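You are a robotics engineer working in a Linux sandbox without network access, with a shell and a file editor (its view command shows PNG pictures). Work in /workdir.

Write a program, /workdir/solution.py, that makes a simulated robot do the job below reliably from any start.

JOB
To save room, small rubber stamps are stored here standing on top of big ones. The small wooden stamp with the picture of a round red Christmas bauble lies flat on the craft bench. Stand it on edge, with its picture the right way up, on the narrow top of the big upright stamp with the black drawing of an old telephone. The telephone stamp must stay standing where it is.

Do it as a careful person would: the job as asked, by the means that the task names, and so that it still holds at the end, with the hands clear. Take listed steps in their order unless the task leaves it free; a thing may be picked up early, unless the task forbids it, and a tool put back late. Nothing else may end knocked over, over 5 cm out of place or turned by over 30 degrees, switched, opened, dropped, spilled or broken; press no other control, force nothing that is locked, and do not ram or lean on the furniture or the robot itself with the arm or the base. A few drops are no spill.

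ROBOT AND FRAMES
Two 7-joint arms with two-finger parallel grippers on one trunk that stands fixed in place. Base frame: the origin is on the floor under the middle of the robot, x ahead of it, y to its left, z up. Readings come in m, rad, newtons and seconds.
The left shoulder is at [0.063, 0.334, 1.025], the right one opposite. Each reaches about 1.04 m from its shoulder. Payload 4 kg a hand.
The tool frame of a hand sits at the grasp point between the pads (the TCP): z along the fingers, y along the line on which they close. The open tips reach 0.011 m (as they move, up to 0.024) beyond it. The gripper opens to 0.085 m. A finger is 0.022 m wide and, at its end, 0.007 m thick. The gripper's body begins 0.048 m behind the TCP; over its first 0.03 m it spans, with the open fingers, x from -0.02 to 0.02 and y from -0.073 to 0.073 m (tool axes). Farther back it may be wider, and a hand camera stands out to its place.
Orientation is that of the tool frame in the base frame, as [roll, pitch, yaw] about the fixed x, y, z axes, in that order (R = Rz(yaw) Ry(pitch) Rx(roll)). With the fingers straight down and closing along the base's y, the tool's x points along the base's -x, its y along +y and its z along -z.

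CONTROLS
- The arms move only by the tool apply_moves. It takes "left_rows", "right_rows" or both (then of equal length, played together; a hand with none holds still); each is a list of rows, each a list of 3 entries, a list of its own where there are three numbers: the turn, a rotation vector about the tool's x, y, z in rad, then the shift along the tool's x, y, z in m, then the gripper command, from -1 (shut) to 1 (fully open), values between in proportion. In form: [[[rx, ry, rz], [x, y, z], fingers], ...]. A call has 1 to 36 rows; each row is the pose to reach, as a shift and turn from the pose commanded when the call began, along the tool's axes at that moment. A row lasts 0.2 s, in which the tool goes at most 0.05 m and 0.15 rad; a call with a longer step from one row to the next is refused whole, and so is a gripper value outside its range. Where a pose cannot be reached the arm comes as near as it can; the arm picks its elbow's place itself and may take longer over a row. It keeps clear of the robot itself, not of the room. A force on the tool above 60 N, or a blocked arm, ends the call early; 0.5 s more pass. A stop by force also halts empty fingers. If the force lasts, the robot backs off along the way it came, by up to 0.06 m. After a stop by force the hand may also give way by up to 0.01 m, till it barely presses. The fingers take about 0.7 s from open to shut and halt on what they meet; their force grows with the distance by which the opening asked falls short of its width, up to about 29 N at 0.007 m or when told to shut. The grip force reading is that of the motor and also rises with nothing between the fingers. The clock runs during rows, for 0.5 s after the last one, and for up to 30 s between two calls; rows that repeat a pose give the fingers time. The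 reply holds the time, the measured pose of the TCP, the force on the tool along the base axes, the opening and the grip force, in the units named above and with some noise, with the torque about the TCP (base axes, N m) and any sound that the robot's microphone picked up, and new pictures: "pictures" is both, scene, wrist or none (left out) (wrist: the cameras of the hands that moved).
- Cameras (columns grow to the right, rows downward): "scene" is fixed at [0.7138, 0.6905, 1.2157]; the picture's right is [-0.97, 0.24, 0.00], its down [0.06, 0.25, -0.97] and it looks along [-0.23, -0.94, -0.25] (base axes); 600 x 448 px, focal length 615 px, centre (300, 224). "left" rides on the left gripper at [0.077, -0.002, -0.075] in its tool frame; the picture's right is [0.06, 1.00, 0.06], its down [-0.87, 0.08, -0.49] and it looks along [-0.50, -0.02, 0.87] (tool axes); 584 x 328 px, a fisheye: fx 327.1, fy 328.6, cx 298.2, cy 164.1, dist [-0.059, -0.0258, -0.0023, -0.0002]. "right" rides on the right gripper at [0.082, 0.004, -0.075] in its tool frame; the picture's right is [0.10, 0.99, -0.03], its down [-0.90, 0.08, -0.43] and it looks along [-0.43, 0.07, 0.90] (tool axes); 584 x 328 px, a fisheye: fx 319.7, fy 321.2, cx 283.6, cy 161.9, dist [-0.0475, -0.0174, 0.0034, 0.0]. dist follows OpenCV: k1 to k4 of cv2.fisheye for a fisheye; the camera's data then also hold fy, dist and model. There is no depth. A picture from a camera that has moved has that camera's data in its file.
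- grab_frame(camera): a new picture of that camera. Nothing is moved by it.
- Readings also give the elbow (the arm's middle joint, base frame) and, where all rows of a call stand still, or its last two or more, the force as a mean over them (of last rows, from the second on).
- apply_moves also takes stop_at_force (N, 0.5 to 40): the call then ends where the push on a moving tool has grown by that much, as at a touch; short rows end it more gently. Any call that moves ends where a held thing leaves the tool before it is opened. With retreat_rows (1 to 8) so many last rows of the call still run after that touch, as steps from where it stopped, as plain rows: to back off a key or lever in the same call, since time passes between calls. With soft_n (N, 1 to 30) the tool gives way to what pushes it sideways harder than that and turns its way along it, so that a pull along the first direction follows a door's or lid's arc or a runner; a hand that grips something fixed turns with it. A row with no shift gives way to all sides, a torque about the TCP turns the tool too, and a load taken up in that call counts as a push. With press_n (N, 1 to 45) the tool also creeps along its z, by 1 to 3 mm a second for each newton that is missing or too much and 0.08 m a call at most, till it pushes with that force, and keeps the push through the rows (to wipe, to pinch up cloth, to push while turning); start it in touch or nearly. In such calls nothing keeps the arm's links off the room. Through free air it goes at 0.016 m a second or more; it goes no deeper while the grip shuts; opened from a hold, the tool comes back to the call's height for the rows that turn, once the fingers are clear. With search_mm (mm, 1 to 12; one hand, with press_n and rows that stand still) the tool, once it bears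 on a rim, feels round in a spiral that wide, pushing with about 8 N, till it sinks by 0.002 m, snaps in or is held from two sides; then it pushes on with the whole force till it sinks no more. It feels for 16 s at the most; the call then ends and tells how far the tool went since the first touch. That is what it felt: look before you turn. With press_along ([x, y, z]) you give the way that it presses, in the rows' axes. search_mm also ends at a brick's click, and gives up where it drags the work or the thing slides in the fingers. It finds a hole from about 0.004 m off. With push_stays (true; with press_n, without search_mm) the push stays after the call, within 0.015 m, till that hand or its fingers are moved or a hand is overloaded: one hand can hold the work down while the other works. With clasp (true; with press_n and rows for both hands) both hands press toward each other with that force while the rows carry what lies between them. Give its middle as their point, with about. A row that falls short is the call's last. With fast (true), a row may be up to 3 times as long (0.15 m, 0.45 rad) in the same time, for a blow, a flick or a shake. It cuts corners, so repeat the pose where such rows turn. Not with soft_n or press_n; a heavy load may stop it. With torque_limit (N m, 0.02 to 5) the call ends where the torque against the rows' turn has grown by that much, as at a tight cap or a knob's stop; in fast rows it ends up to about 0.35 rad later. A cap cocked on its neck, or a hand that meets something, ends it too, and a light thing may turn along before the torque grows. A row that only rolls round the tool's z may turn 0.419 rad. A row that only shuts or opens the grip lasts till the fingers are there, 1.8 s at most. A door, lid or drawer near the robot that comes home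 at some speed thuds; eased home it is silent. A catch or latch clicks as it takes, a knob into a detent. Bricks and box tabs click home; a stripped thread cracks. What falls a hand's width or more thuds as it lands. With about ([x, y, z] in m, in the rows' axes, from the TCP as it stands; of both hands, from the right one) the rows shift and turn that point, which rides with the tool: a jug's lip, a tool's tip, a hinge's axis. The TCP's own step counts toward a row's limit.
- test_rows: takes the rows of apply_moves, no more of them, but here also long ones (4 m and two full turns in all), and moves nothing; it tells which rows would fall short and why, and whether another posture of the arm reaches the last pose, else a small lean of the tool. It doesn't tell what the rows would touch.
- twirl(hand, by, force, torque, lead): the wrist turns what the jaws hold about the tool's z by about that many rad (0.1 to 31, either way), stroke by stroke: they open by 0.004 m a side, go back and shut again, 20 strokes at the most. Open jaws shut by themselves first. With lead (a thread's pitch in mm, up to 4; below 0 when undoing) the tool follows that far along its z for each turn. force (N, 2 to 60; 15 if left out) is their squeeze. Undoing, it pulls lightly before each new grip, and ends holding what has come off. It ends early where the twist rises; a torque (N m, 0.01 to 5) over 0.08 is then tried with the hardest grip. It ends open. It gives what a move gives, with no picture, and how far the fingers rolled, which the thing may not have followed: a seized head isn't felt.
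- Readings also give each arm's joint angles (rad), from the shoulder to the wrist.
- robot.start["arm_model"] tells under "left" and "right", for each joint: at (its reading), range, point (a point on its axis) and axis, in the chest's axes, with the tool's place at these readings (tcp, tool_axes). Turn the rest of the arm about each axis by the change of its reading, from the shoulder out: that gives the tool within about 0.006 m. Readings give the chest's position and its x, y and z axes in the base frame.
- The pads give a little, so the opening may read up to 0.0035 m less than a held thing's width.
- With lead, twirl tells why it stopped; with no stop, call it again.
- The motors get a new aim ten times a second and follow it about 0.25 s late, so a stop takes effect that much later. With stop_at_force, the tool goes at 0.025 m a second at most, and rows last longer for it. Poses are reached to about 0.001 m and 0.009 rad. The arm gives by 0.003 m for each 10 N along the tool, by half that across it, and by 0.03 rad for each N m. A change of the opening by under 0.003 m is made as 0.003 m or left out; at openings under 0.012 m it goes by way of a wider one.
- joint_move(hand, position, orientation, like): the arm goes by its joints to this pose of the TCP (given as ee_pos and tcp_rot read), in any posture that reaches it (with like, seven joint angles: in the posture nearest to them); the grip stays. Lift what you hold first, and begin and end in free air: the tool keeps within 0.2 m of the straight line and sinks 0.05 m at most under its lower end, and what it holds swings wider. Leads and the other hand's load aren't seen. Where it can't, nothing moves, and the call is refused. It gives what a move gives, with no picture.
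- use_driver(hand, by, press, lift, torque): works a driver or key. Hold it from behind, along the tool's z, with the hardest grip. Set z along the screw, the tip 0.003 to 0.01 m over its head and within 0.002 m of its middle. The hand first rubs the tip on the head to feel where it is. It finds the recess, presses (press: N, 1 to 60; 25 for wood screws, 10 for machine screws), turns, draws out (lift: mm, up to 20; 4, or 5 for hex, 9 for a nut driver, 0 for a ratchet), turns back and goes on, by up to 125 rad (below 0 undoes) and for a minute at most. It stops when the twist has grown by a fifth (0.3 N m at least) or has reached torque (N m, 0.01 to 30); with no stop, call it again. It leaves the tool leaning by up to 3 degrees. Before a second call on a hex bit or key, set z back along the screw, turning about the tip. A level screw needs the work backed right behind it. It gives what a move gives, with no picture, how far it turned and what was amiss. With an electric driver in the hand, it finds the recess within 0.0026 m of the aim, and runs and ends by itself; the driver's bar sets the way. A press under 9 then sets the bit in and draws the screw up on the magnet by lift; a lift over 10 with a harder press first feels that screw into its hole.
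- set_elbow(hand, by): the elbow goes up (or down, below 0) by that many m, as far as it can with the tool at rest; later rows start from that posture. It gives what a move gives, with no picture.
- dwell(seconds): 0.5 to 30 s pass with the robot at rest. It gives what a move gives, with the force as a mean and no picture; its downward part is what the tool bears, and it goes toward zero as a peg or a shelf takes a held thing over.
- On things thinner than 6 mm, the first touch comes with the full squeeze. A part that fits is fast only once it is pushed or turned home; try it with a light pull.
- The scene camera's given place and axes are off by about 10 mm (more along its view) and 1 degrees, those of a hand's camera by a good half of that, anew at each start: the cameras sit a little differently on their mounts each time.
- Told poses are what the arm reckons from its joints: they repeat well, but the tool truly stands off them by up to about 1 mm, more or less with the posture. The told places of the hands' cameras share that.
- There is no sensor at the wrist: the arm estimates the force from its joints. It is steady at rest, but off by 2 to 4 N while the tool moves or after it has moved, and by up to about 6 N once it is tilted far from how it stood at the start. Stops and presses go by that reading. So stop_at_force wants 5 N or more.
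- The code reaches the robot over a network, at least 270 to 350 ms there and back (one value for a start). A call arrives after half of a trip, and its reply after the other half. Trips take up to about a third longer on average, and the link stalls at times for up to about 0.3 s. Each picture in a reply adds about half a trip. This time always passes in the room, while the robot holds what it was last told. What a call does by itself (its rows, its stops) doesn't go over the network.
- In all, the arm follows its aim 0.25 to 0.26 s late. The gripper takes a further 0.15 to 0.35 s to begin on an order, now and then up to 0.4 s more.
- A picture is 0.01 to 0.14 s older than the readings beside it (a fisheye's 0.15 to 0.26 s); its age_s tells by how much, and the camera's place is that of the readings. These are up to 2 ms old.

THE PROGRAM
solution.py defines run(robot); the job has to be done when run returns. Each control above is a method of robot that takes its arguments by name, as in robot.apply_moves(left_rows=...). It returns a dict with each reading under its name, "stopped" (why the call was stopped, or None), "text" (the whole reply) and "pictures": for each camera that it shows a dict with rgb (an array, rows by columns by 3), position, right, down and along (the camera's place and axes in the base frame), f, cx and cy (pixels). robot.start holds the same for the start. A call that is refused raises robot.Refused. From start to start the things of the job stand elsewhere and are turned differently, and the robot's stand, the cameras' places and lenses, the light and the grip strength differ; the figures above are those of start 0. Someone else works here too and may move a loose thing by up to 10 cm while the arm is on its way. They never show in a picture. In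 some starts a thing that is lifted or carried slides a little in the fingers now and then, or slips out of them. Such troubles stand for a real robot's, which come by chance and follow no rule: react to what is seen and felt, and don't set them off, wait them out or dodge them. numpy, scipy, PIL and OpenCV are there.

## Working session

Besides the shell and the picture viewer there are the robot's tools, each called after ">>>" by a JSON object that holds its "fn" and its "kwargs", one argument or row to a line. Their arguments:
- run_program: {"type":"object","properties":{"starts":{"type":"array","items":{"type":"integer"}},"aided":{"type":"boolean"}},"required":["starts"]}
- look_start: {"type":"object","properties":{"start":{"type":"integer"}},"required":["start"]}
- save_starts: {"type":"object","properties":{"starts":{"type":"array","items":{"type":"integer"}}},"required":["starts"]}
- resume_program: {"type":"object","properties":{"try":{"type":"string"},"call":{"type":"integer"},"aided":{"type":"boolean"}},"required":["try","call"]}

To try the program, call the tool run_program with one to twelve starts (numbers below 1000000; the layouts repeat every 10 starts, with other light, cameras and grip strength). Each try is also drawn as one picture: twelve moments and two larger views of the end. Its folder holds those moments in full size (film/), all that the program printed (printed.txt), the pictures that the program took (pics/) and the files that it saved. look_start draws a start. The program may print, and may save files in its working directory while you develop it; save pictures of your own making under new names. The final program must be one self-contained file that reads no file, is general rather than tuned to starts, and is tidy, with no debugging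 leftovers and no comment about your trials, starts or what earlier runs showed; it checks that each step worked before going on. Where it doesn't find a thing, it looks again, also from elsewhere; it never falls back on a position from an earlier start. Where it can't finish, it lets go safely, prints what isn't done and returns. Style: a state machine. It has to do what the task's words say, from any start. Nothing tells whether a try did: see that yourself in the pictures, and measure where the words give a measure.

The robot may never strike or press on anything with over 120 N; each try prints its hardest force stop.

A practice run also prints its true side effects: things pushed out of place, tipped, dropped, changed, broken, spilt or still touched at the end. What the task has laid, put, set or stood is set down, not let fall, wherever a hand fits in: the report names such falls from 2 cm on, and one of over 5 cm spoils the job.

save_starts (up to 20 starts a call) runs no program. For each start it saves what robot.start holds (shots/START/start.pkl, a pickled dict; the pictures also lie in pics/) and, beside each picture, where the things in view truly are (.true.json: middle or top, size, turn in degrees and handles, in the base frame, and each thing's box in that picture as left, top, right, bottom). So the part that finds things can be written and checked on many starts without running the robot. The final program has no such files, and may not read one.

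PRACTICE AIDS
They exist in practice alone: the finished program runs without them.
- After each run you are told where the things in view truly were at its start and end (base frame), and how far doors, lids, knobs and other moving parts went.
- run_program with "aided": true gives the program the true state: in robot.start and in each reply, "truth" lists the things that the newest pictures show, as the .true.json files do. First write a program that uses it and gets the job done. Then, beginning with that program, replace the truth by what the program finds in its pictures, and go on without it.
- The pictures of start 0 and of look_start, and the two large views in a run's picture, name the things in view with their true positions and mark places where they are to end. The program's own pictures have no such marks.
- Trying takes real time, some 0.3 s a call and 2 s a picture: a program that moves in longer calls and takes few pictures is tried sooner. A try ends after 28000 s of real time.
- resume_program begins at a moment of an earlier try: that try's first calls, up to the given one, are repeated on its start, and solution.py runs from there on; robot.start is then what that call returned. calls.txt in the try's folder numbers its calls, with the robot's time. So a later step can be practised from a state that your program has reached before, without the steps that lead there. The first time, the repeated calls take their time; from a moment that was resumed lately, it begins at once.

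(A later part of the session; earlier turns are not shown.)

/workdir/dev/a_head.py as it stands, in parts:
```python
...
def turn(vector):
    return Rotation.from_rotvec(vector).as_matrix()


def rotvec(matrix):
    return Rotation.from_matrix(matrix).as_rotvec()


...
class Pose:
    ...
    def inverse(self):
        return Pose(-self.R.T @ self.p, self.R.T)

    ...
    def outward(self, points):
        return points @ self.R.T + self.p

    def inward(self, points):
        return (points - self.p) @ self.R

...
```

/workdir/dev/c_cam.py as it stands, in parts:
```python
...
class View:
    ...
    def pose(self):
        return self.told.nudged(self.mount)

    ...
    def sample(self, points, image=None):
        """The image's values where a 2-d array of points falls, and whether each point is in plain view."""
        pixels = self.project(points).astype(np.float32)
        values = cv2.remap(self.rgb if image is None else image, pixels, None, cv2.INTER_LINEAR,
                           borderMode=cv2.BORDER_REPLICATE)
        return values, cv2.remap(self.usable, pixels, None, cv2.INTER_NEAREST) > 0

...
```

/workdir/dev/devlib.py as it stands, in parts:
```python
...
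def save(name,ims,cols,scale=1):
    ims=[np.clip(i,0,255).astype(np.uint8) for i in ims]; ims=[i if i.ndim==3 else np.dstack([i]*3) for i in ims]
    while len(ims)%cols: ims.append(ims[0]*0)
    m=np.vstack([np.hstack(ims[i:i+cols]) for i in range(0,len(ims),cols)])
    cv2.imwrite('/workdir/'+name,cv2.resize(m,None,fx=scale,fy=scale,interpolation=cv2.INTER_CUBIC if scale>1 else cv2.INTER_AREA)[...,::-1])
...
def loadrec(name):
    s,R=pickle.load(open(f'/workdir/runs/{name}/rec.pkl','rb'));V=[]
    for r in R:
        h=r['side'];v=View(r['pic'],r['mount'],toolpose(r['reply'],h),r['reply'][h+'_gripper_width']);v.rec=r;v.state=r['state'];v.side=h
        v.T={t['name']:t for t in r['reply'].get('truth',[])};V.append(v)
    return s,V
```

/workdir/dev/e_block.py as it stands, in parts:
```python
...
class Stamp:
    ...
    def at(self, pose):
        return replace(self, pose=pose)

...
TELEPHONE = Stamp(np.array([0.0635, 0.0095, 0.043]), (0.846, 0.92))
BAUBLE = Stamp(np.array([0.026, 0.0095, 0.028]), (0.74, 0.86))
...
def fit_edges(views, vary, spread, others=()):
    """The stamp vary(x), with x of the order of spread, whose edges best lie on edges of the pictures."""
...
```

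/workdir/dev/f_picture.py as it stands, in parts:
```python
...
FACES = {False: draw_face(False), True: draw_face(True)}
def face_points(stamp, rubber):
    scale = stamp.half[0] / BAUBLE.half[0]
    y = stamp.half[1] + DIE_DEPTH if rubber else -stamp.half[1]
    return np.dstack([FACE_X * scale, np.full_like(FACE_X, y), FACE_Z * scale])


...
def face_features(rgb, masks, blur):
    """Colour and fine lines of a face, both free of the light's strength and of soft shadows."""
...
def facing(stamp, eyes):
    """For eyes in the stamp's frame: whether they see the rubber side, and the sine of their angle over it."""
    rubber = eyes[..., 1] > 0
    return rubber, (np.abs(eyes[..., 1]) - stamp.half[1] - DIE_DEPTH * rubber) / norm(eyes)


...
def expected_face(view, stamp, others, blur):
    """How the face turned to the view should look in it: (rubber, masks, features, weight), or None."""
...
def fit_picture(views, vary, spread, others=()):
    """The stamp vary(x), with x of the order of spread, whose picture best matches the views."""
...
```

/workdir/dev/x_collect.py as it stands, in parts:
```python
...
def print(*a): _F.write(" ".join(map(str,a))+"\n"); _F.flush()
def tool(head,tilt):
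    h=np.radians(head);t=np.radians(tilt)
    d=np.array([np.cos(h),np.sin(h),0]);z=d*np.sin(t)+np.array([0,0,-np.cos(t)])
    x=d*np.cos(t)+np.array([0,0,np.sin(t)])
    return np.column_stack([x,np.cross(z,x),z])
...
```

```bash
cd /workdir/dev; cat f_picture.py e_block.py; cat devlib.py
```

```text
from e_block import *  #DEV


# ---------------------------------------------------------------------------------------------
# The bauble picture, printed on the front and repeated in rubber on the back
# ---------------------------------------------------------------------------------------------

TEXEL = 0.0005
GAMMA = 2.2
FACE_X, FACE_Z = np.meshgrid(np.arange(-52, 53) * TEXEL, np.arange(-56, 57) * TEXEL)


def draw_face(rubber):
    """One large face of the small stamp; its shapes are signed distances in mm."""
    x, z = np.meshgrid(np.abs(np.arange(840) - 419.5) / 16, (np.arange(904) - 451.5) / 16)
    ball = np.hypot(x, z + 4.2) - 16.05
    cap = np.maximum(x - 3.2, np.abs(z - 13.45) - 2.05)
    ring = np.hypot(x, z - 18.6) - 2.6
    stars = np.minimum(np.hypot(x - 9.35, z + 6.15), np.hypot(x, z + 7.25)) - 1.75
    band = np.abs(z + 5.13 + 2.7 * np.cos(x / 8.75)) - 4.63
    lines = np.min([np.maximum(np.abs(ball) - 0.1, -cap), np.maximum(np.abs(band), ball),
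                    np.abs(cap), np.abs(ring), np.abs(stars) + 0.1], axis=0)
    face = np.full(x.shape + (3,), (200, 178, 158), np.float32)
    if rubber:
        die = 1000 * BAUBLE.boxes()[1][1]
        face[(x < die[0]) & (np.abs(z) < die[2])] = (190, 100, 90)
        face[lines < 1.7] = (140, 75, 70)
    else:
        face[ball < 0] = (180, 70, 62)
        face[cap < 0] = (205, 165, 75)
        face[stars < 0] = (225, 215, 210)
        face[lines < 0.34] = (42, 38, 40)
    return cv2.resize(face ** GAMMA, FACE_X.shape[::-1], interpolation=cv2.INTER_AREA) ** (1 / GAMMA)


FACES = {False: draw_face(False), True: draw_face(True)}


def face_points(stamp, rubber):
    scale = stamp.half[0] / BAUBLE.half[0]
    y = stamp.half[1] + DIE_DEPTH if rubber else -stamp.half[1]
    return np.dstack([FACE_X * scale, np.full_like(FACE_X, y), FACE_Z * scale])


def face_masks(rubber):
    """The parts of a face on which colour and on which fine lines are compared."""
    half, rims = (BAUBLE.boxes()[1][1], (-0.003, 0.0015)) if rubber else (BAUBLE.half, (0.003, 0.003))
    return [(np.abs(FACE_X) < half[0] - rim) & (np.abs(FACE_Z) < half[2] - rim) for rim in rims]


def standardised(values, mask):
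    """Zero mean and unit length over the mask, along the last axis."""
    mean = (values * mask).sum(axis=-1, keepdims=True) / np.maximum(mask.sum(axis=-1, keepdims=True), 1)
    return unit((values - mean) * mask)


def face_features(rgb, masks, blur):
    """Colour and fine lines of a face, both free of the light's strength and of soft shadows."""
    def spread_out(values, mask, sigma):
        return smooth(values * mask, sigma) / np.maximum(smooth(mask.astype(np.float32), sigma), 1e-3)

    grey = np.log(rgb @ np.float32([0.55, 0.4, 0.05]) + 10)
    lines = spread_out(grey, masks[1], blur) - spread_out(grey, masks[1], 2 * blur)
    contrast = spread_out(lines ** 2, masks[1], 6 + 2 * blur)
    layers = spread_out(redness(rgb), masks[0], blur + 0.7), lines / np.sqrt(contrast + contrast.mean() + 1e-9)
    return np.array([standardised(layer.ravel(), mask.ravel()) for layer, mask in zip(layers, masks)])


def facing(stamp, eyes):
    """For eyes in the stamp's frame: whether they see the rubber side, and the sine of their angle over it."""
    rubber = eyes[..., 1] > 0
    return rubber, (np.abs(eyes[..., 1]) - stamp.half[1] - DIE_DEPTH * rubber) / norm(eyes)


def plainness(stamp, eye, telephone):
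    """How well an eye sees a large face of the small stamp, from 0 (edge on, or hidden) to 1 (square on)."""
    rubber, steepness = facing(stamp, stamp.pose.inward(eye))
    hidden = telephone.hides(eye, stamp.pose.outward(face_points(stamp, rubber)[8::16, 4::16]), 0.002)
    return steepness * (1 - hidden.mean()) ** 2


def expected_face(view, stamp, others, blur):
    """How the face turned to the view should look in it: (rubber, masks, features, weight), or None."""
    rubber, steepness = facing(stamp, stamp.pose.inward(view.pose.p))
    points = stamp.pose.outward(face_points(stamp, rubber))
    seen = in_sight(view, points, others)
    masks = [mask & seen for mask in face_masks(rubber)]
    if steepness < 0.08 or masks[1].sum() < 0.35 * face_masks(rubber)[1].sum():
        return None
    pixels = view.project(points[56:58, 52:54])
    stretch = np.array([pixels[0, 1] - pixels[0, 0], pixels[1, 0] - pixels[0, 0]])
    looks = []
    for softness in (0.75, 1.15):
        kernel = np.exp(-0.5 * (norm(np.dstack(np.meshgrid(*[np.arange(-12, 13)] * 2)) @ stretch) / softness) ** 2)
        face = cv2.filter2D(FACES[rubber] ** GAMMA, -1, kernel / kernel.sum()) ** (1 / GAMMA)
        looks += [face_features(np.minimum(exposure * face, 255), masks, blur) for exposure in (1.0, 1.55)]
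    actual = face_features(view.sample(points)[0], masks, blur)
    weight = 0.4 * np.sqrt(min(abs(np.linalg.det(stretch)), 1.0) * masks[0].sum())
    return rubber, masks, max(looks, key=lambda look: np.sum(look * actual)), weight


def fit_picture(views, vary, spread, others=()):
    """The stamp vary(x), with x of the order of spread, whose picture best matches the views."""
    spread = np.array(spread)
    x, score = np.zeros(len(spread)), 0.0
    for blur in (4.0, 2.0, 1.0):
        expected = [(view, expected_face(view, vary(x * spread), others, blur)) for view in views]
        expected = [(view, *entry) for view, entry in expected if entry]
        if not expected:
            return replace(vary(x * spread), score=0.0)

        def differences(step):
            stamp = vary(step * spread)
            return np.array([weight * (face_features(view.sample(stamp.pose.outward(face_points(stamp, rubber)))[0],
                                                     masks, blur) - features)
                             for view, rubber, masks, features, weight in expected])

        probes = np.eye(len(x)) * 0.1
        slopes = np.array([(differences(x + probe) - differences(x - probe)).ravel() / 0.2 for probe in probes])
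        for _ in range(7):
            x = x - np.linalg.solve(slopes @ slopes.T + np.eye(len(x)), slopes @ differences(x).ravel() + x)
        match = 1 - 0.5 * np.sum(differences(x) ** 2, axis=(0, 2)) / sum(entry[-1] ** 2 for entry in expected)
        score = match.min()
    return replace(vary(x * spread), score=score)


def likeliest(view, stamp, p, R, count, others=()):
    """Of many poses (p, R), those whose coarse look best matches the view, as (score, pose)."""
    rubber, steepness = facing(stamp, np.einsum("ni,nij->nj", view.pose.p - p, R))
    colours, ranked = smooth(view.rgb, 1.0), []
    for side in (False, True):
        chosen = np.flatnonzero((rubber == side) & (steepness > 0.1))
        if len(chosen):
            masks = [mask[::4, ::4].ravel() for mask in face_masks(side)]
            face = smooth(FACES[side], 2.5)[::4, ::4].reshape(-1, 3)
            points = face_points(stamp, side)[::4, ::4].reshape(-1, 3)
            points = p[chosen, None] + points @ R[chosen].transpose(0, 2, 1)
            rgb, seen = view.sample(points, colours)[0], in_sight(view, points, others)
            scores = sum(np.sum(standardised(layer(rgb), mask & seen) * standardised(layer(face), mask & seen), axis=1)
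                         for layer, mask in zip((redness, lambda c: np.log(c[..., 0] + 10)), masks)) / 2
            ranked += [(score, Pose(p[i], R[i])) for score, i in zip(scores * (seen.mean(axis=1) > 0.4), chosen)]
    distinct = []
    for score, pose in sorted(ranked, key=lambda entry: -entry[0])[:60]:
        if len(distinct) < count and all(pose.angle_to(other) > 0.35 for _, other in distinct):
            distinct.append((score, pose))
    return distinct


RESTS = turn(np.pi / 2 * np.array([(-1, 0, 0), (0, 0, 0), (0, 1, 0), (0, -1, 0), (0, 2, 0), (1, 0, 0)]))
GOOD_MATCH = 0.68


def resting_turns(count):
    """Picture up, upright, on either side, upside down and picture down, each at count yaws."""
    return (turn(np.outer(np.arange(count) * 2 * np.pi / count, UP))[None] @ RESTS[:, None]).reshape(-1, 3, 3)


def fit_resting(views, stamp, telephone):
    """Refines the place and yaw of the small stamp as it rests."""
    return fit_picture(views, lambda x: stamp.at(on_level(stamp.pose, x)), [0.004, 0.004, 0.003, 0.15], [telephone])


def fit_loose(views, stamp, telephone, size_too=False):
    """Refines the whole pose of the small stamp, which may lean on something."""
    def vary(x):
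        return replace(stamp, half=stamp.half * (1 + x[6] if size_too else 1), pose=stamp.pose.nudged(x))

    found = fit_picture(views, vary, [0.004] * 3 + [0.15] * 3 + [0.02] * size_too, [telephone])
    axis = found.pose.R[:, np.abs(found.pose.R[2]).argmax()]
    lean = np.cross(axis * np.sign(axis[2]), UP)
    if norm(lean) > 0.1:
        return found
    return fit_resting(views, found.at(Pose(found.pose.p, turn(lean) @ found.pose.R)), telephone)


def red_patches(view, telephone):
    """The middles of red patches in the picture; beside the telephone stamp, also with that stamp left out."""
    red = smooth(redness(view.rgb), 1.0)
    red = ((red > np.median(red[view.usable > 0]) + 0.22) & (view.usable > 0)).astype(np.uint8)
    red = cv2.morphologyEx(red, cv2.MORPH_CLOSE, np.ones((3, 3)))
    found = []
    for mask in (red, red & ~view.outline(telephone.pose.outward(1.03 * telephone.corners()))):
        _, _, stats, middles = cv2.connectedComponentsWithStats(mask)
        found += [m for m in middles[1:][stats[1:, cv2.CC_STAT_AREA] > 60] if all(norm(m - n) > 2 for n in found)]
    return found


def find_bauble(view, stamp, telephone, z):
    """The small stamp on any of its faces, on the bench at height z or on the telephone stamp; or None."""
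    R, guesses = resting_turns(36), []
    heights = np.array([stamp.rest_height(one) for one in R])
    anchors = np.array([(0, -stamp.half[1], -0.004), (0, stamp.half[1] + DIE_DEPTH, 0)])
    for middle, level in product(red_patches(view, telephone), (z, telephone.top[2])):
        offsets = np.einsum("nij,nj->ni", R, anchors[(R[:, :, 1] @ view.rays(middle) < 0).astype(int)])
        p = view.at_height(middle, (level + heights + offsets[:, 2])[:, None]) - offsets
        if level == z or telephone.distance(p).min() < 0.03:
            guesses += likeliest(view, stamp, p, R, 5, [telephone])
    best = replace(stamp, score=0.0)
    for score, pose in sorted(guesses, key=lambda entry: -entry[0])[:10]:
        if score > 0.4 and best.score < 0.83:
            found = fit_resting([view], stamp.at(pose), telephone)
            LOG.append((round(score, 2), round(float(found.score), 2), found.pose))  #DEV
            if 0.3 < found.score < 0.83:
                loose = fit_loose([view], found, telephone)
                found = loose if loose.score > found.score + 0.05 else found
                LOG.append((-1, round(float(loose.score), 2), loose.pose))  #DEV
            best = max(best, found, key=lambda one: one.score)
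    return best if best.score > GOOD_MATCH else None
LOG = []  #DEV


def fit_held(view, stamp, held):
    """The stamp between the fingers, where it may have slid and turned from the pose held; None if unclear."""
    def vary_from(pose):
        return lambda x: stamp.at(view.tool @ Pose(pose.p + x[:3], turn(x[3:]) @ pose.R))

    spread = [0.002, 0.001, 0.002, 0.01, 0.05, 0.01]
    best = fit_picture([view], vary_from(held), spread)
    if best.score < 0.85:
        slides = np.array(list(product(*[np.arange(-0.018, 0.019, 0.003)] * 2, np.arange(-0.8, 0.81, 0.1))))
        p = view.tool.outward(held.p + np.insert(slides[:, :2], 1, 0, axis=1))
        R = view.tool.R @ turn(np.outer(slides[:, 2], (0, 1, 0))) @ held.R
        for _, pose in likeliest(view, stamp, p, R, 3):
            best = max(best, fit_picture([view], vary_from(view.tool.inverse() @ pose), spread), key=lambda s: s.score)
    if best.score > GOOD_MATCH:
        return best
    if facing(stamp, (view.tool @ held).inward(view.pose.p))[1] > 0.35:
        return None
    best = fit_edges([view], vary_from(held), [0.003, 0.0005, 0.003, 0.005, 0.08, 0.005])
    return best if best.score > 0.25 else None
from d_bench import *  #DEV


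# ---------------------------------------------------------------------------------------------
# Stamps: x to the picture's right, z to its top, y from the picture to the rubber die
# ---------------------------------------------------------------------------------------------

DIE_DEPTH = 0.005
PROFILE = 18                # pixels searched to either side of an expected edge
CORNERS = np.array([(x, y, z) for x in (-1, 1) for y in (-1, 1) for z in (-1, 1)], float)


@dataclass
class Stamp:
    half: np.ndarray
    die: tuple
    pose: Pose = None
    score: float = 0.0

    def at(self, pose):
        return replace(self, pose=pose)

    @property
    def top(self):
        return self.pose.outward(self.half[2] * UP)

    def boxes(self):
        """Middle and half size of the wooden block and of the die."""
        return [(np.zeros(3), self.half),
                (np.array([0, self.half[1] + DIE_DEPTH / 2, 0]),
                 np.array([self.half[0] * self.die[0], DIE_DEPTH / 2, self.half[2] * self.die[1]]))]

    def corners(self):
        return np.vstack([middle + CORNERS * half for middle, half in self.boxes()])

    def rest_height(self, R):
        """Height of the middle over the lowest corner."""
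        return -(self.corners() @ R[2]).min()

    def hides(self, eye, points, grow=-0.0003):
        """Whether the stamp lies between the eye and each point."""
        start = self.pose.inward(points)
        way = self.pose.inward(eye) - start + 1e-12
        hidden = np.zeros(points.shape[:-1], bool)
        for middle, half in self.boxes():
            a, b = (middle - half - grow - start) / way, (middle + half + grow - start) / way
            hidden |= np.maximum(np.minimum(a, b).max(axis=-1), 0) < np.minimum(np.maximum(a, b).min(axis=-1), 1)
        return hidden

    def distance(self, points):
        low, high = self.corners().min(axis=0), self.corners().max(axis=0)
        local = self.pose.inward(points)
        return norm(local - np.clip(local, low, high))

    def edge_pieces(self, like):
        """Points along short pieces of all edges (pieces, 5, 3), cut up as for the stamp like."""
        pieces = []
        for (middle, half), (_, like_half) in zip(self.boxes(), like.boxes()):
            for axis in range(3):
                count = int(like_half[axis] / 0.005 + 0.3)
                for corner in CORNERS[CORNERS[:, axis] > 0]:
                    line = np.tile(corner, (5 * count, 1))
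                    line[:, axis] = np.linspace(-1, 1, 5 * count + 2)[1:-1]
                    pieces.append((middle + line * half).reshape(count, 5, 3))
        return self.pose.outward(np.concatenate(pieces))


TELEPHONE = Stamp(np.array([0.0635, 0.0095, 0.043]), (0.846, 0.92))
BAUBLE = Stamp(np.array([0.026, 0.0095, 0.028]), (0.74, 0.86))


def on_level(pose, step):
    """The pose shifted along the base's x, y and z and turned about the vertical."""
    return Pose(pose.p + step[:3], turn(UP * step[3]) @ pose.R)


def in_sight(view, points, others):
    """Which points the view shows past the other stamps."""
    seen = view.sample(points)[1]
    for other in others:
        seen &= ~other.hides(view.pose.p, points, 0.002)
    return seen


def edge_profiles(view, vary, spread, others):
    """For each visible piece of edge: nearby image edges (offsets, strengths) and its offset per parameter."""
    stamp = vary(np.zeros(len(spread)))
    points = stamp.edge_pieces(stamp)
    visible = in_sight(view, points, others) & ~stamp.hides(view.pose.p, points)
    pixels = view.project(points)
    run = pixels[:, -1] - pixels[:, 0]
    keep = visible.all(axis=1) & (norm(run) > 2.5)
    if not keep.any():
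        return None
    pixels, normal = pixels[keep], unit(run[keep])[:, ::-1] * (1, -1)
    offsets = np.arange(-PROFILE, PROFILE + 0.1, 0.5)
    across = (pixels[:, :, None] + offsets[:, None] * normal[:, None, None]).reshape(-1, len(offsets), 2)
    colour = cv2.remap(smooth(log_colour(view), 0.6), across.astype(np.float32), None, cv2.INTER_LINEAR,
                       borderMode=cv2.BORDER_REPLICATE).reshape(len(pixels), 5, -1, 3).mean(axis=1)
    change = 2 * ndimage.gaussian_filter1d(colour, 1.2, axis=1, order=1)
    change = norm(2 * change - change.mean(axis=2, keepdims=True))
    before, here, after = change[:, :-2], change[:, 1:-1], change[:, 2:]
    strength = ((here > before) & (here >= after)) * here ** 2 / (here ** 2 + 0.045 ** 2)
    where = offsets[1:-1] + 0.25 * np.clip((after - before) / np.maximum(2 * here - before - after, 1e-6), -1, 1)
    strongest = np.argsort(-strength, axis=1)[:, :8]
    moved = [view.project(vary(step).edge_pieces(stamp)[keep, 2]) - pixels[:, 2] for step in 0.1 * np.diag(spread)]
    return (np.take_along_axis(where, strongest, 1), np.take_along_axis(strength, strongest, 1),
            10 * np.einsum("pnk,nk->np", moved, normal))


def fit_edges(views, vary, spread, others=()):
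    """The stamp vary(x), with x of the order of spread, whose edges best lie on edges of the pictures."""
    spread = np.array(spread)
    found = [p for p in (edge_profiles(view, vary, spread, others) for view in views) if p is not None]
    if not found:
        return replace(vary(0 * spread), score=0.0)
    where, strength, slope = (np.concatenate(part) for part in zip(*found))
    offsets, pieces = np.arange(-PROFILE, PROFILE, 0.2), np.arange(len(where))
    chance = np.random.default_rng(0)
    best = np.zeros((1, len(spread)))
    for width, scatter in ((2.0, 1.0), (1.5, 0.4), (1.1, 0.2), (0.8, 0.1), (0.8, 0.04), (0.8, 0.02)):
        near = (strength[..., None] * np.exp(-0.5 * ((offsets - where[..., None]) / width) ** 2)).max(axis=1)
        near -= near.mean(axis=1, keepdims=True)
        tries = best[np.arange(900) % len(best)] + scatter * chance.standard_normal((900, len(spread)))
        tries[:len(best)] = best
        cells = np.clip(np.round((tries @ slope.T + PROFILE) / 0.2).astype(int), 0, len(offsets) - 1)
        scores = near[pieces, cells].sum(axis=1) - 0.25 * np.sum(tries ** 2, axis=1)
        best = tries[np.argsort(-scores)[:12]]
    return replace(vary(best[0] * spread), score=scores.max() / (len(pieces) + 15))


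def fit_telephone(views, stamp, spread, others=()):
    """Refines the big stamp; spread is the doubt in its x, y, top height, yaw and, if given, scale."""
    def vary(x):
        growth = stamp.half * (x[4] if len(x) > 4 else 0.0)
        return replace(stamp, half=stamp.half + growth, pose=on_level(stamp.pose, x).shifted(-growth * UP))
    return fit_edges(views, vary, spread, others)


def redness(rgb):
    return np.log((rgb[..., 0] + 8) / (rgb[..., 1] + 8))


def telephone_look(views, stamp):
    """Share of the views of its two large faces that show red rubber behind and a black drawing in front."""
    votes = []
    for view in views:
        facing = unit(stamp.pose.inward(view.pose.p))[1]
        x, z = np.meshgrid(*[np.linspace(-0.72, 0.72, 40)] * 2)
        y = 1 + DIE_DEPTH / stamp.half[1] if facing > 0 else -1
        face, seen = view.sample(stamp.pose.outward(np.dstack([x, 0 * x + y, z]) * stamp.half))
        top, top_seen = view.sample(stamp.pose.outward(np.dstack([x, z / 2, 0 * x + 1]) * stamp.half))
        if abs(facing) < 0.25 or min(seen.mean(), top_seen.mean()) < 0.5:
            continue
        red = np.median(redness(face[seen])) - np.median(redness(top[top_seen])) > 0.23
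        shaded = np.median(face[seen]) < 0.85 * np.median(top[top_seen])
        strokes = cv2.morphologyEx(np.log(face.mean(axis=2) + 10), cv2.MORPH_BLACKHAT, np.ones((7, 7)))[seen] > 0.2
        votes.append(shaded and (red if facing > 0 else not red and strokes.mean() > 0.08))
    stamp.votes = votes  #DEV
    return np.mean(votes) if votes else 0.3


def find_telephone(views, z):
    """Looks for the long narrow top at its height over the bench and tests the best places in full."""
    grid = Grid(0.002)
    points = grid.points(z + 2 * TELEPHONE.half[2])
    edges, looks = [], 0
    for view in views:
        colour, seen = view.sample(points, smooth(log_colour(view), 1.0))
        seen &= unit(view.pose.p - points)[..., 2] > 0.35
        along_x, along_y = np.gradient(colour, axis=(0, 1))
        doubled = np.sum((along_x + 1j * along_y) ** 2, axis=2)
        edges.append((seen * np.abs(doubled) / (np.abs(doubled) + 0.05 ** 2), np.angle(doubled)))
        looks = looks + seen
    yaws, scores = np.radians(np.arange(0, 180, 5)), []
    cells = (np.moveaxis(np.indices((75, 75)), 0, -1) - 37) * grid.step
    for yaw in yaws:
        along, across = np.abs(np.moveaxis(cells @ turn(UP * yaw)[:2, :2], -1, 0))
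        sides = np.exp(-0.5 * ((across - TELEPHONE.half[1]) / 0.0025) ** 2) * (along < TELEPHONE.half[0])
        lined = sum(weight * np.maximum(-np.cos(angle - 2 * yaw), 0) ** 6 for weight, angle in edges)
        scores.append(cv2.filter2D((lined / (looks + 1.5)).astype(np.float32), -1, sides))
    peak, turned = np.max(scores, axis=0), np.argmax(scores, axis=0)
    peaks = np.argwhere((peak == ndimage.maximum_filter(peak, 9)) & (looks > 0))
    found = []
    for r, c in sorted(peaks, key=lambda cell: -peak[tuple(cell)])[:8]:
        for yaw in yaws[turned[r, c]] + np.array([0, np.pi]):
            pose = Pose(np.append(grid.xy[r, c], z + TELEPHONE.half[2]), turn(UP * yaw))
            stamp = fit_telephone(views, TELEPHONE.at(pose), [0.008, 0.008, 0.003, 0.06])
            if stamp.score > 0.1:
                stamp = fit_telephone(views, stamp, [0.003, 0.003, 0.002, 0.02, 0.02])
                found.append(replace(stamp, score=stamp.score * (0.3 + 0.7 * telephone_look(views, stamp))))
    log("tel", sorted([(round(float(s.score), 2), s.pose.p[:2].round(3).tolist()) for s in found])[::-1][:5])  #DEV
    return max((s for s in found if s.score > 0.15), key=lambda s: s.score, default=None)
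import pickle,glob,time,sys
from c_cam import *
np.set_printoptions(precision=4,suppress=True,linewidth=200)
DATA=sorted(glob.glob('../runs/00[34]_*/log.pkl'),key=lambda s:int(s.split('start')[1].split('/')[0])%10)
def toolpose(r,h): return Pose(np.array(r[h+'_ee_pos']), Rotation.from_euler('xyz',r[h+'_tcp_rot']).as_matrix())
def load(f):
    s,log=pickle.load(open(f,'rb'));M={'left':np.zeros(6),'right':np.zeros(6)};V={'left':[],'right':[]};T={}
    for tag,h,r in log:
        v=View(r['pictures'][h],M[h],toolpose(r,h));v.tag=tag;V[h].append(v)
        for t in r['truth']:T[t['name']]=t
    return s,V,T
def save(name,ims,cols,scale=1):
    ims=[np.clip(i,0,255).astype(np.uint8) for i in ims]; ims=[i if i.ndim==3 else np.dstack([i]*3) for i in ims]
    while len(ims)%cols: ims.append(ims[0]*0)
    m=np.vstack([np.hstack(ims[i:i+cols]) for i in range(0,len(ims),cols)])
    cv2.imwrite('/workdir/'+name,cv2.resize(m,None,fx=scale,fy=scale,interpolation=cv2.INTER_CUBIC if scale>1 else cv2.INTER_AREA)[...,::-1])
def loadc(f):
    s,V,T=load(f);MM=pickle.load(open('mounts.pkl','rb'))
    for h in V: V[h][0].mount[:]=MM[f,h]
    return s,V,T
def truepose(t):
    return Pose(np.array(t['centre']),turn(UP*np.radians(t['yaw']))@turn([-np.radians(t['tilt']),0,0]))
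def woodpose(t): return truepose(t)@Pose(np.array([0,-.0025,0]),np.eye(3))
def perr(st,t):
    d=woodpose(t).inverse()@st.pose; return f'err {np.round(d.p*1000,1)} {np.round(np.degrees(rotvec(d.R)),1)} size {np.round(st.half*2000,1)} score {st.score:.2f}'
def overlay(v,stamps,k=2,crop=None):
    im=cv2.resize(v.rgb.astype(np.uint8),None,fx=k,fy=k,interpolation=cv2.INTER_CUBIC)
    for st in stamps:
        P=st.edge_pieces(st)[:,::2];P=P[~st.hides(v.pose.p,P)]
        for p in (v.project(P)+.5)*k-.5: cv2.circle(im,tuple(np.round(p).astype(int).tolist()),0 if k<2 else 1,(0,255,0),-1)
    if crop:
        c=(v.project(stamps[0].pose.p)+.5)*k;im=cv2.getRectSubPix(im,(crop,crop),tuple(np.round(c)))
    return im
def loadrec(name):
    s,R=pickle.load(open(f'/workdir/runs/{name}/rec.pkl','rb'));V=[]
    for r in R:
        h=r['side'];v=View(r['pic'],r['mount'],toolpose(r['reply'],h),r['reply'][h+'_gripper_width']);v.rec=r;v.state=r['state'];v.side=h
        v.T={t['name']:t for t in r['reply'].get('truth',[])};V.append(v)
    return s,V
```

```bash
cd /workdir/dev; cat > t16.py <<'E'
from devlib import *
s,V=loadrec(sys.argv[1]); ids=eval(sys.argv[2])
print([(i,V[i].state) for i in ids])
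save('o.png',[V[i].rgb for i in ids],int(sys.argv[3]) if len(sys.argv)>3 else 3)
E
grep -n "def terr" -A8 *.py | head -30; python3 t16.py 009_start39 '[86,87,88,146,147,148,150,151,152]'; ls ../runs/009_start39
```

```text
h_hand.py:143:def terr(st, name="bauble stamp"):  #DEV
h_hand.py-144-    t = TRUTH.get(name); P = st.pose; c = P.outward(np.array([0, .0025, 0]))  #DEV
h_hand.py-145-    s = f"[{len(REC) - 1}] {name[:3]} {c.round(4)} yaw {np.degrees(np.arctan2(P.R[1, 0], P.R[0, 0])):.1f} tilt {np.degrees(np.arccos(np.clip(P.R[2, 2], -1, 1))):.1f} w {st.half[0] * 2000:.1f} score {st.score:.2f}"  #DEV
h_hand.py-146-    REC[-1].setdefault("fits", []).append((name, P.p, P.R, st.half))  #DEV
h_hand.py-147-    return s + (f" | ERR {np.round((c - t['centre']) * 1000, 1)} true {t['yaw']} {t['tilt']}" if t else "")  #DEV
[(86, 'lift'), (87, 'aim'), (88, 'lift'), (146, 'grasp'), (147, 'lift'), (148, 'aim'), (150, 'lower'), (151, 'check'), (152, 'locate')]
calls.txt
dev.txt
film
film.png
pics
printed.txt
rec.pkl
solution.py
```

View /workdir/o.png

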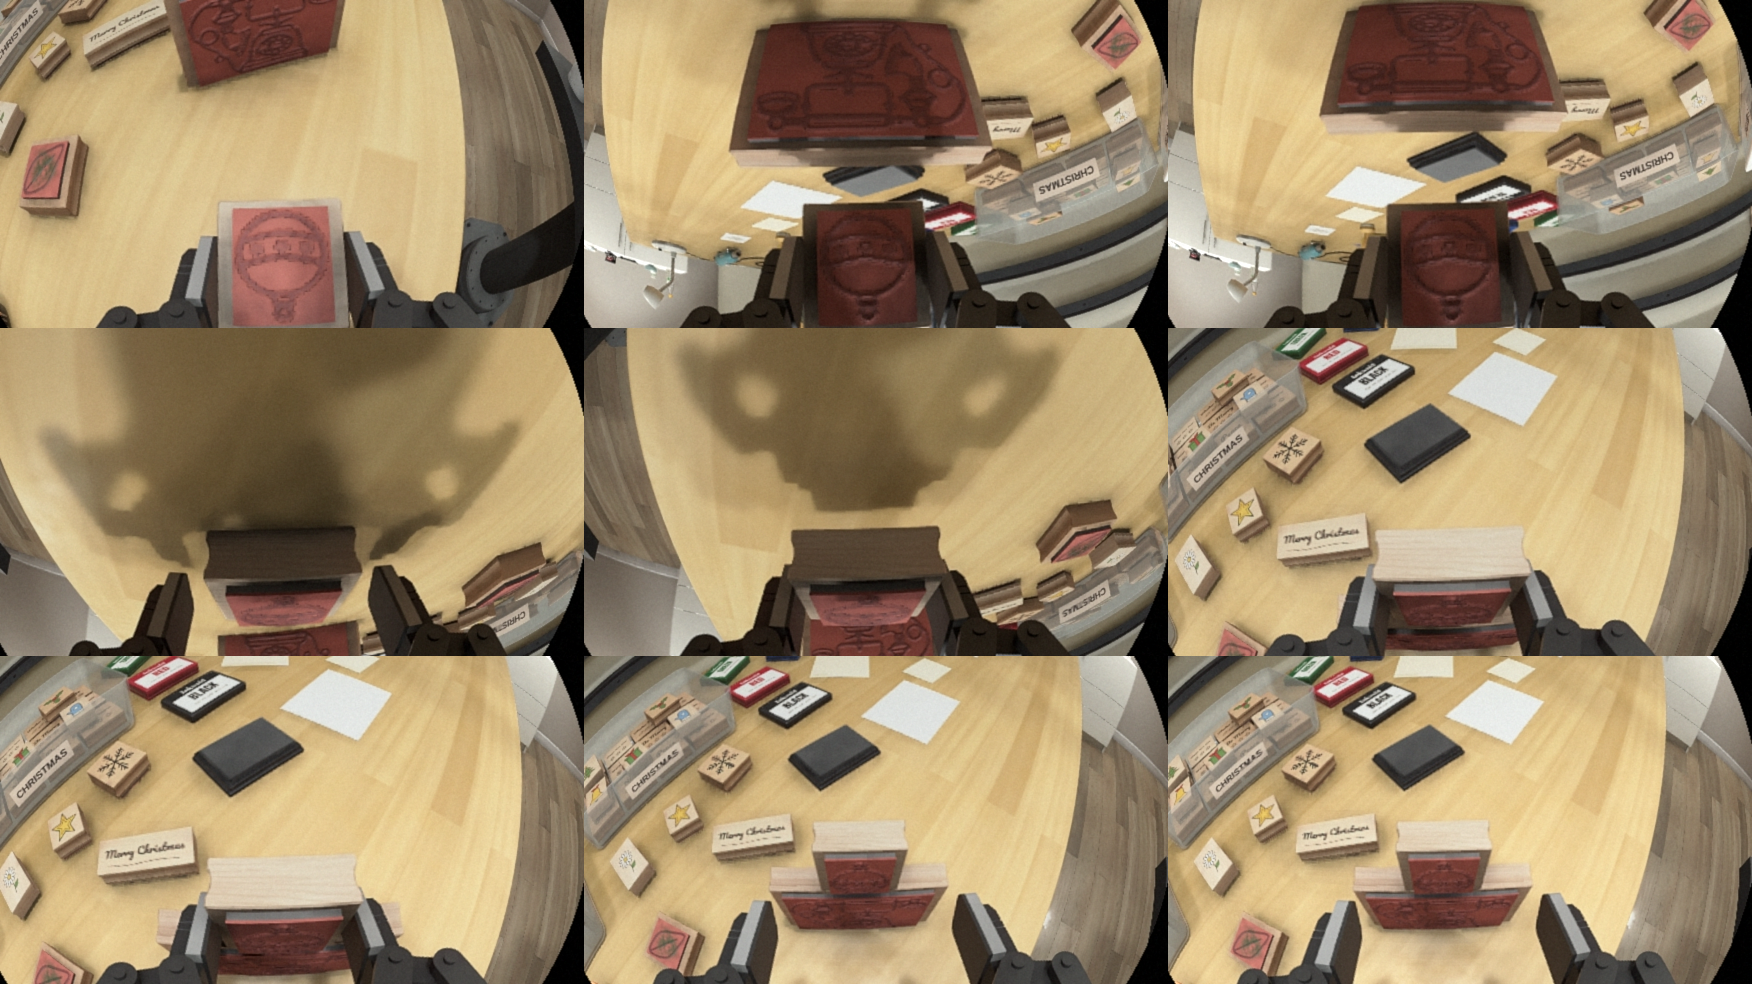

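```bash
cd /workdir/dev; cat > t17.py <<'E'
from devlib import *
from f_picture import *
s,V=loadrec('009_start39')
def last(v,name='bauble stamp'):
    f=[f for f in v.rec.get('fits',[]) if f[0]==name]
    return replace(BAUBLE if name[0]=='b' else TELEPHONE,half=f[-1][3],pose=Pose(f[-1][1],f[-1][2])) if f else None
def parts(v,st):
    e=expected_face(v,st,(),1.0)
    if not e: return None
    r,m,f,w=e; a=face_features(v.sample(st.pose.outward(face_points(st,r)))[0],m,1.0)
    return (a*f).sum(1).round(2)
ims=[]
for a,b in ((86,86),(86,87),(86,88),(105,106),(119,120),(133,134),(147,147),(148,148)):
    st=last(V[a]); held=V[a].tool.inverse()@st.pose; v=V[b]
    vary=lambda x: st.at(v.tool@Pose(held.p+x[:3],turn(x[3:])@held.R))
    f=fit_picture([v],vary,[0.002, 0.001, 0.002, 0.01, 0.05, 0.01]); d=v.tool.inverse()@f.pose
    e=fit_edges([v],vary,[0.003, 0.0005, 0.003, 0.005, 0.08, 0.005]); de=v.tool.inverse()@e.pose
    print(b,parts(v,f),((d.p-held.p)*1e3).round(1),np.degrees(rotvec(d.R@held.R.T)).round(1),'edges',round(e.score,2),((de.p-held.p)*1e3).round(1),np.degrees(rotvec(de.R@held.R.T)).round(1))
    im=v.sample(f.pose.outward(face_points(f,True)))[0][::-1]; ims.append(im*200/np.percentile(im[20:-20,20:-20],99))
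for b in (151,152):
    st=last(V[151]);v=V[b]; print(parts(v,st));im=v.sample(st.pose.outward(face_points(st,True)))[0][::-1]; ims.append(im*200/np.percentile(im[20:-20,20:-20],99))
for b in range(153,len(V)):
    st=last(V[151]);v=V[b]; p=parts(v,st); print(b,v.side,v.state,p, facing(st,st.pose.inward(v.pose.p)))
    if p is not None: im=v.sample(st.pose.outward(face_points(st,facing(st,st.pose.inward(v.pose.p))[0])))[0][::-1]; ims.append(im*200/np.percentile(im[20:-20,20:-20],99))
ims.append(FACES[True][::-1])
save('o.png',ims,6,2.8)
E
python3 t17.py
```

```text
86 [0.98 0.77] [ 0.4 -0.  -0.1] [-0.  -1.   0.2] edges 0.34 [-1.4  0.2  1.5] [-0.1  1.2 -0. ]
87 [0.87 0.65] [-2.  -0.5 -0.6] [ 0.6 -9.7  0. ] edges 0.27 [-4.7  0.1  4.4] [0.  2.7 0.2]
88 [0.91 0.59] [-2.5 -0.7 -0.4] [  0.5 -10.3   0.2] edges 0.29 [-5.  -0.2  4.9] [-0.1  3.9  0.1]
106 [0.89 0.67] [ 0.6 -0.4  1.3] [-0.4 -2.1  0.1] edges 0.25 [ 0.8 -0.1 -0.3] [-0.1  4.4 -0. ]
120 [ 0.83 -0.05] [ 7.  -0.7 -6.6] [ 0.8 -3.2 -0.1] edges 0.22 [1.2 0.1 1.8] [-0.   8.  -0.1]
134 [0.47 0.02] [ 6.4 -0.6 -3.9] [-0.2 10.  -1.9] edges 0.27 [1.9 0.5 2.5] [-0.1 -0.9  0. ]
147 [0.31 0.32] [ 5.  -0.5 -4. ] [ 0.3  2.3 -0.4] edges 0.33 [-0.2  0.1  0.1] [-0.  -0.1  0.1]
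148 [0.72 0.21] [ 0.  -0.2 -0.3] [ 0.3 -0.1 -0. ] edges 0.35 [ 0.1  0.  -0. ] [ 0.   0.2 -0. ]
[0.84 0.25]
[0.83 0.26]
153 left locate [0.83 0.52] (np.True_, np.float64(0.7000673159002664))
154 left locate [0.72 0.16] (np.True_, np.float64(0.14306202155743475))
155 left locate [0.6  0.23] (np.True_, np.float64(0.23957055252212245))
156 left locate [0.92 0.44] (np.True_, np.float64(0.6796915588944875))
157 left locate [0.82 0.13] (np.True_, np.float64(0.18185846141080705))
158 left locate [0.77 0.29] (np.True_, np.float64(0.41960845887192094))
159 left locate None (np.True_, np.float64(0.03083942588084918))
160 left locate None (np.True_, np.float64(0.017122256275615068))
161 left locate [0.71 0.34] (np.True_, np.float64(0.29293148774754396))
162 left locate None (np.True_, np.float64(0.7922027780309691))
163 left locate None (np.True_, np.float64(0.044489577084041394))
164 left locate [0.9  0.21] (np.True_, np.float64(0.5634918693601622))
165 right survey [0.1  0.09] (np.False_, np.float64(0.261354469244614))
166 right survey [ 0.05 -0.08] (np.False_, np.float64(0.08751145896238423))
167 right survey None (np.False_, np.float64(-0.003618134041395192))
168 right survey [0.74 0.  ] (np.True_, np.float64(0.45538274129529177))
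169 right survey [ 0.59 -0.15] (np.True_, np.float64(0.3093702319891464))
170 right survey None (np.True_, np.float64(0.15610184188210308))
171 right survey None (np.False_, np.float64(0.5137475588706187))
```

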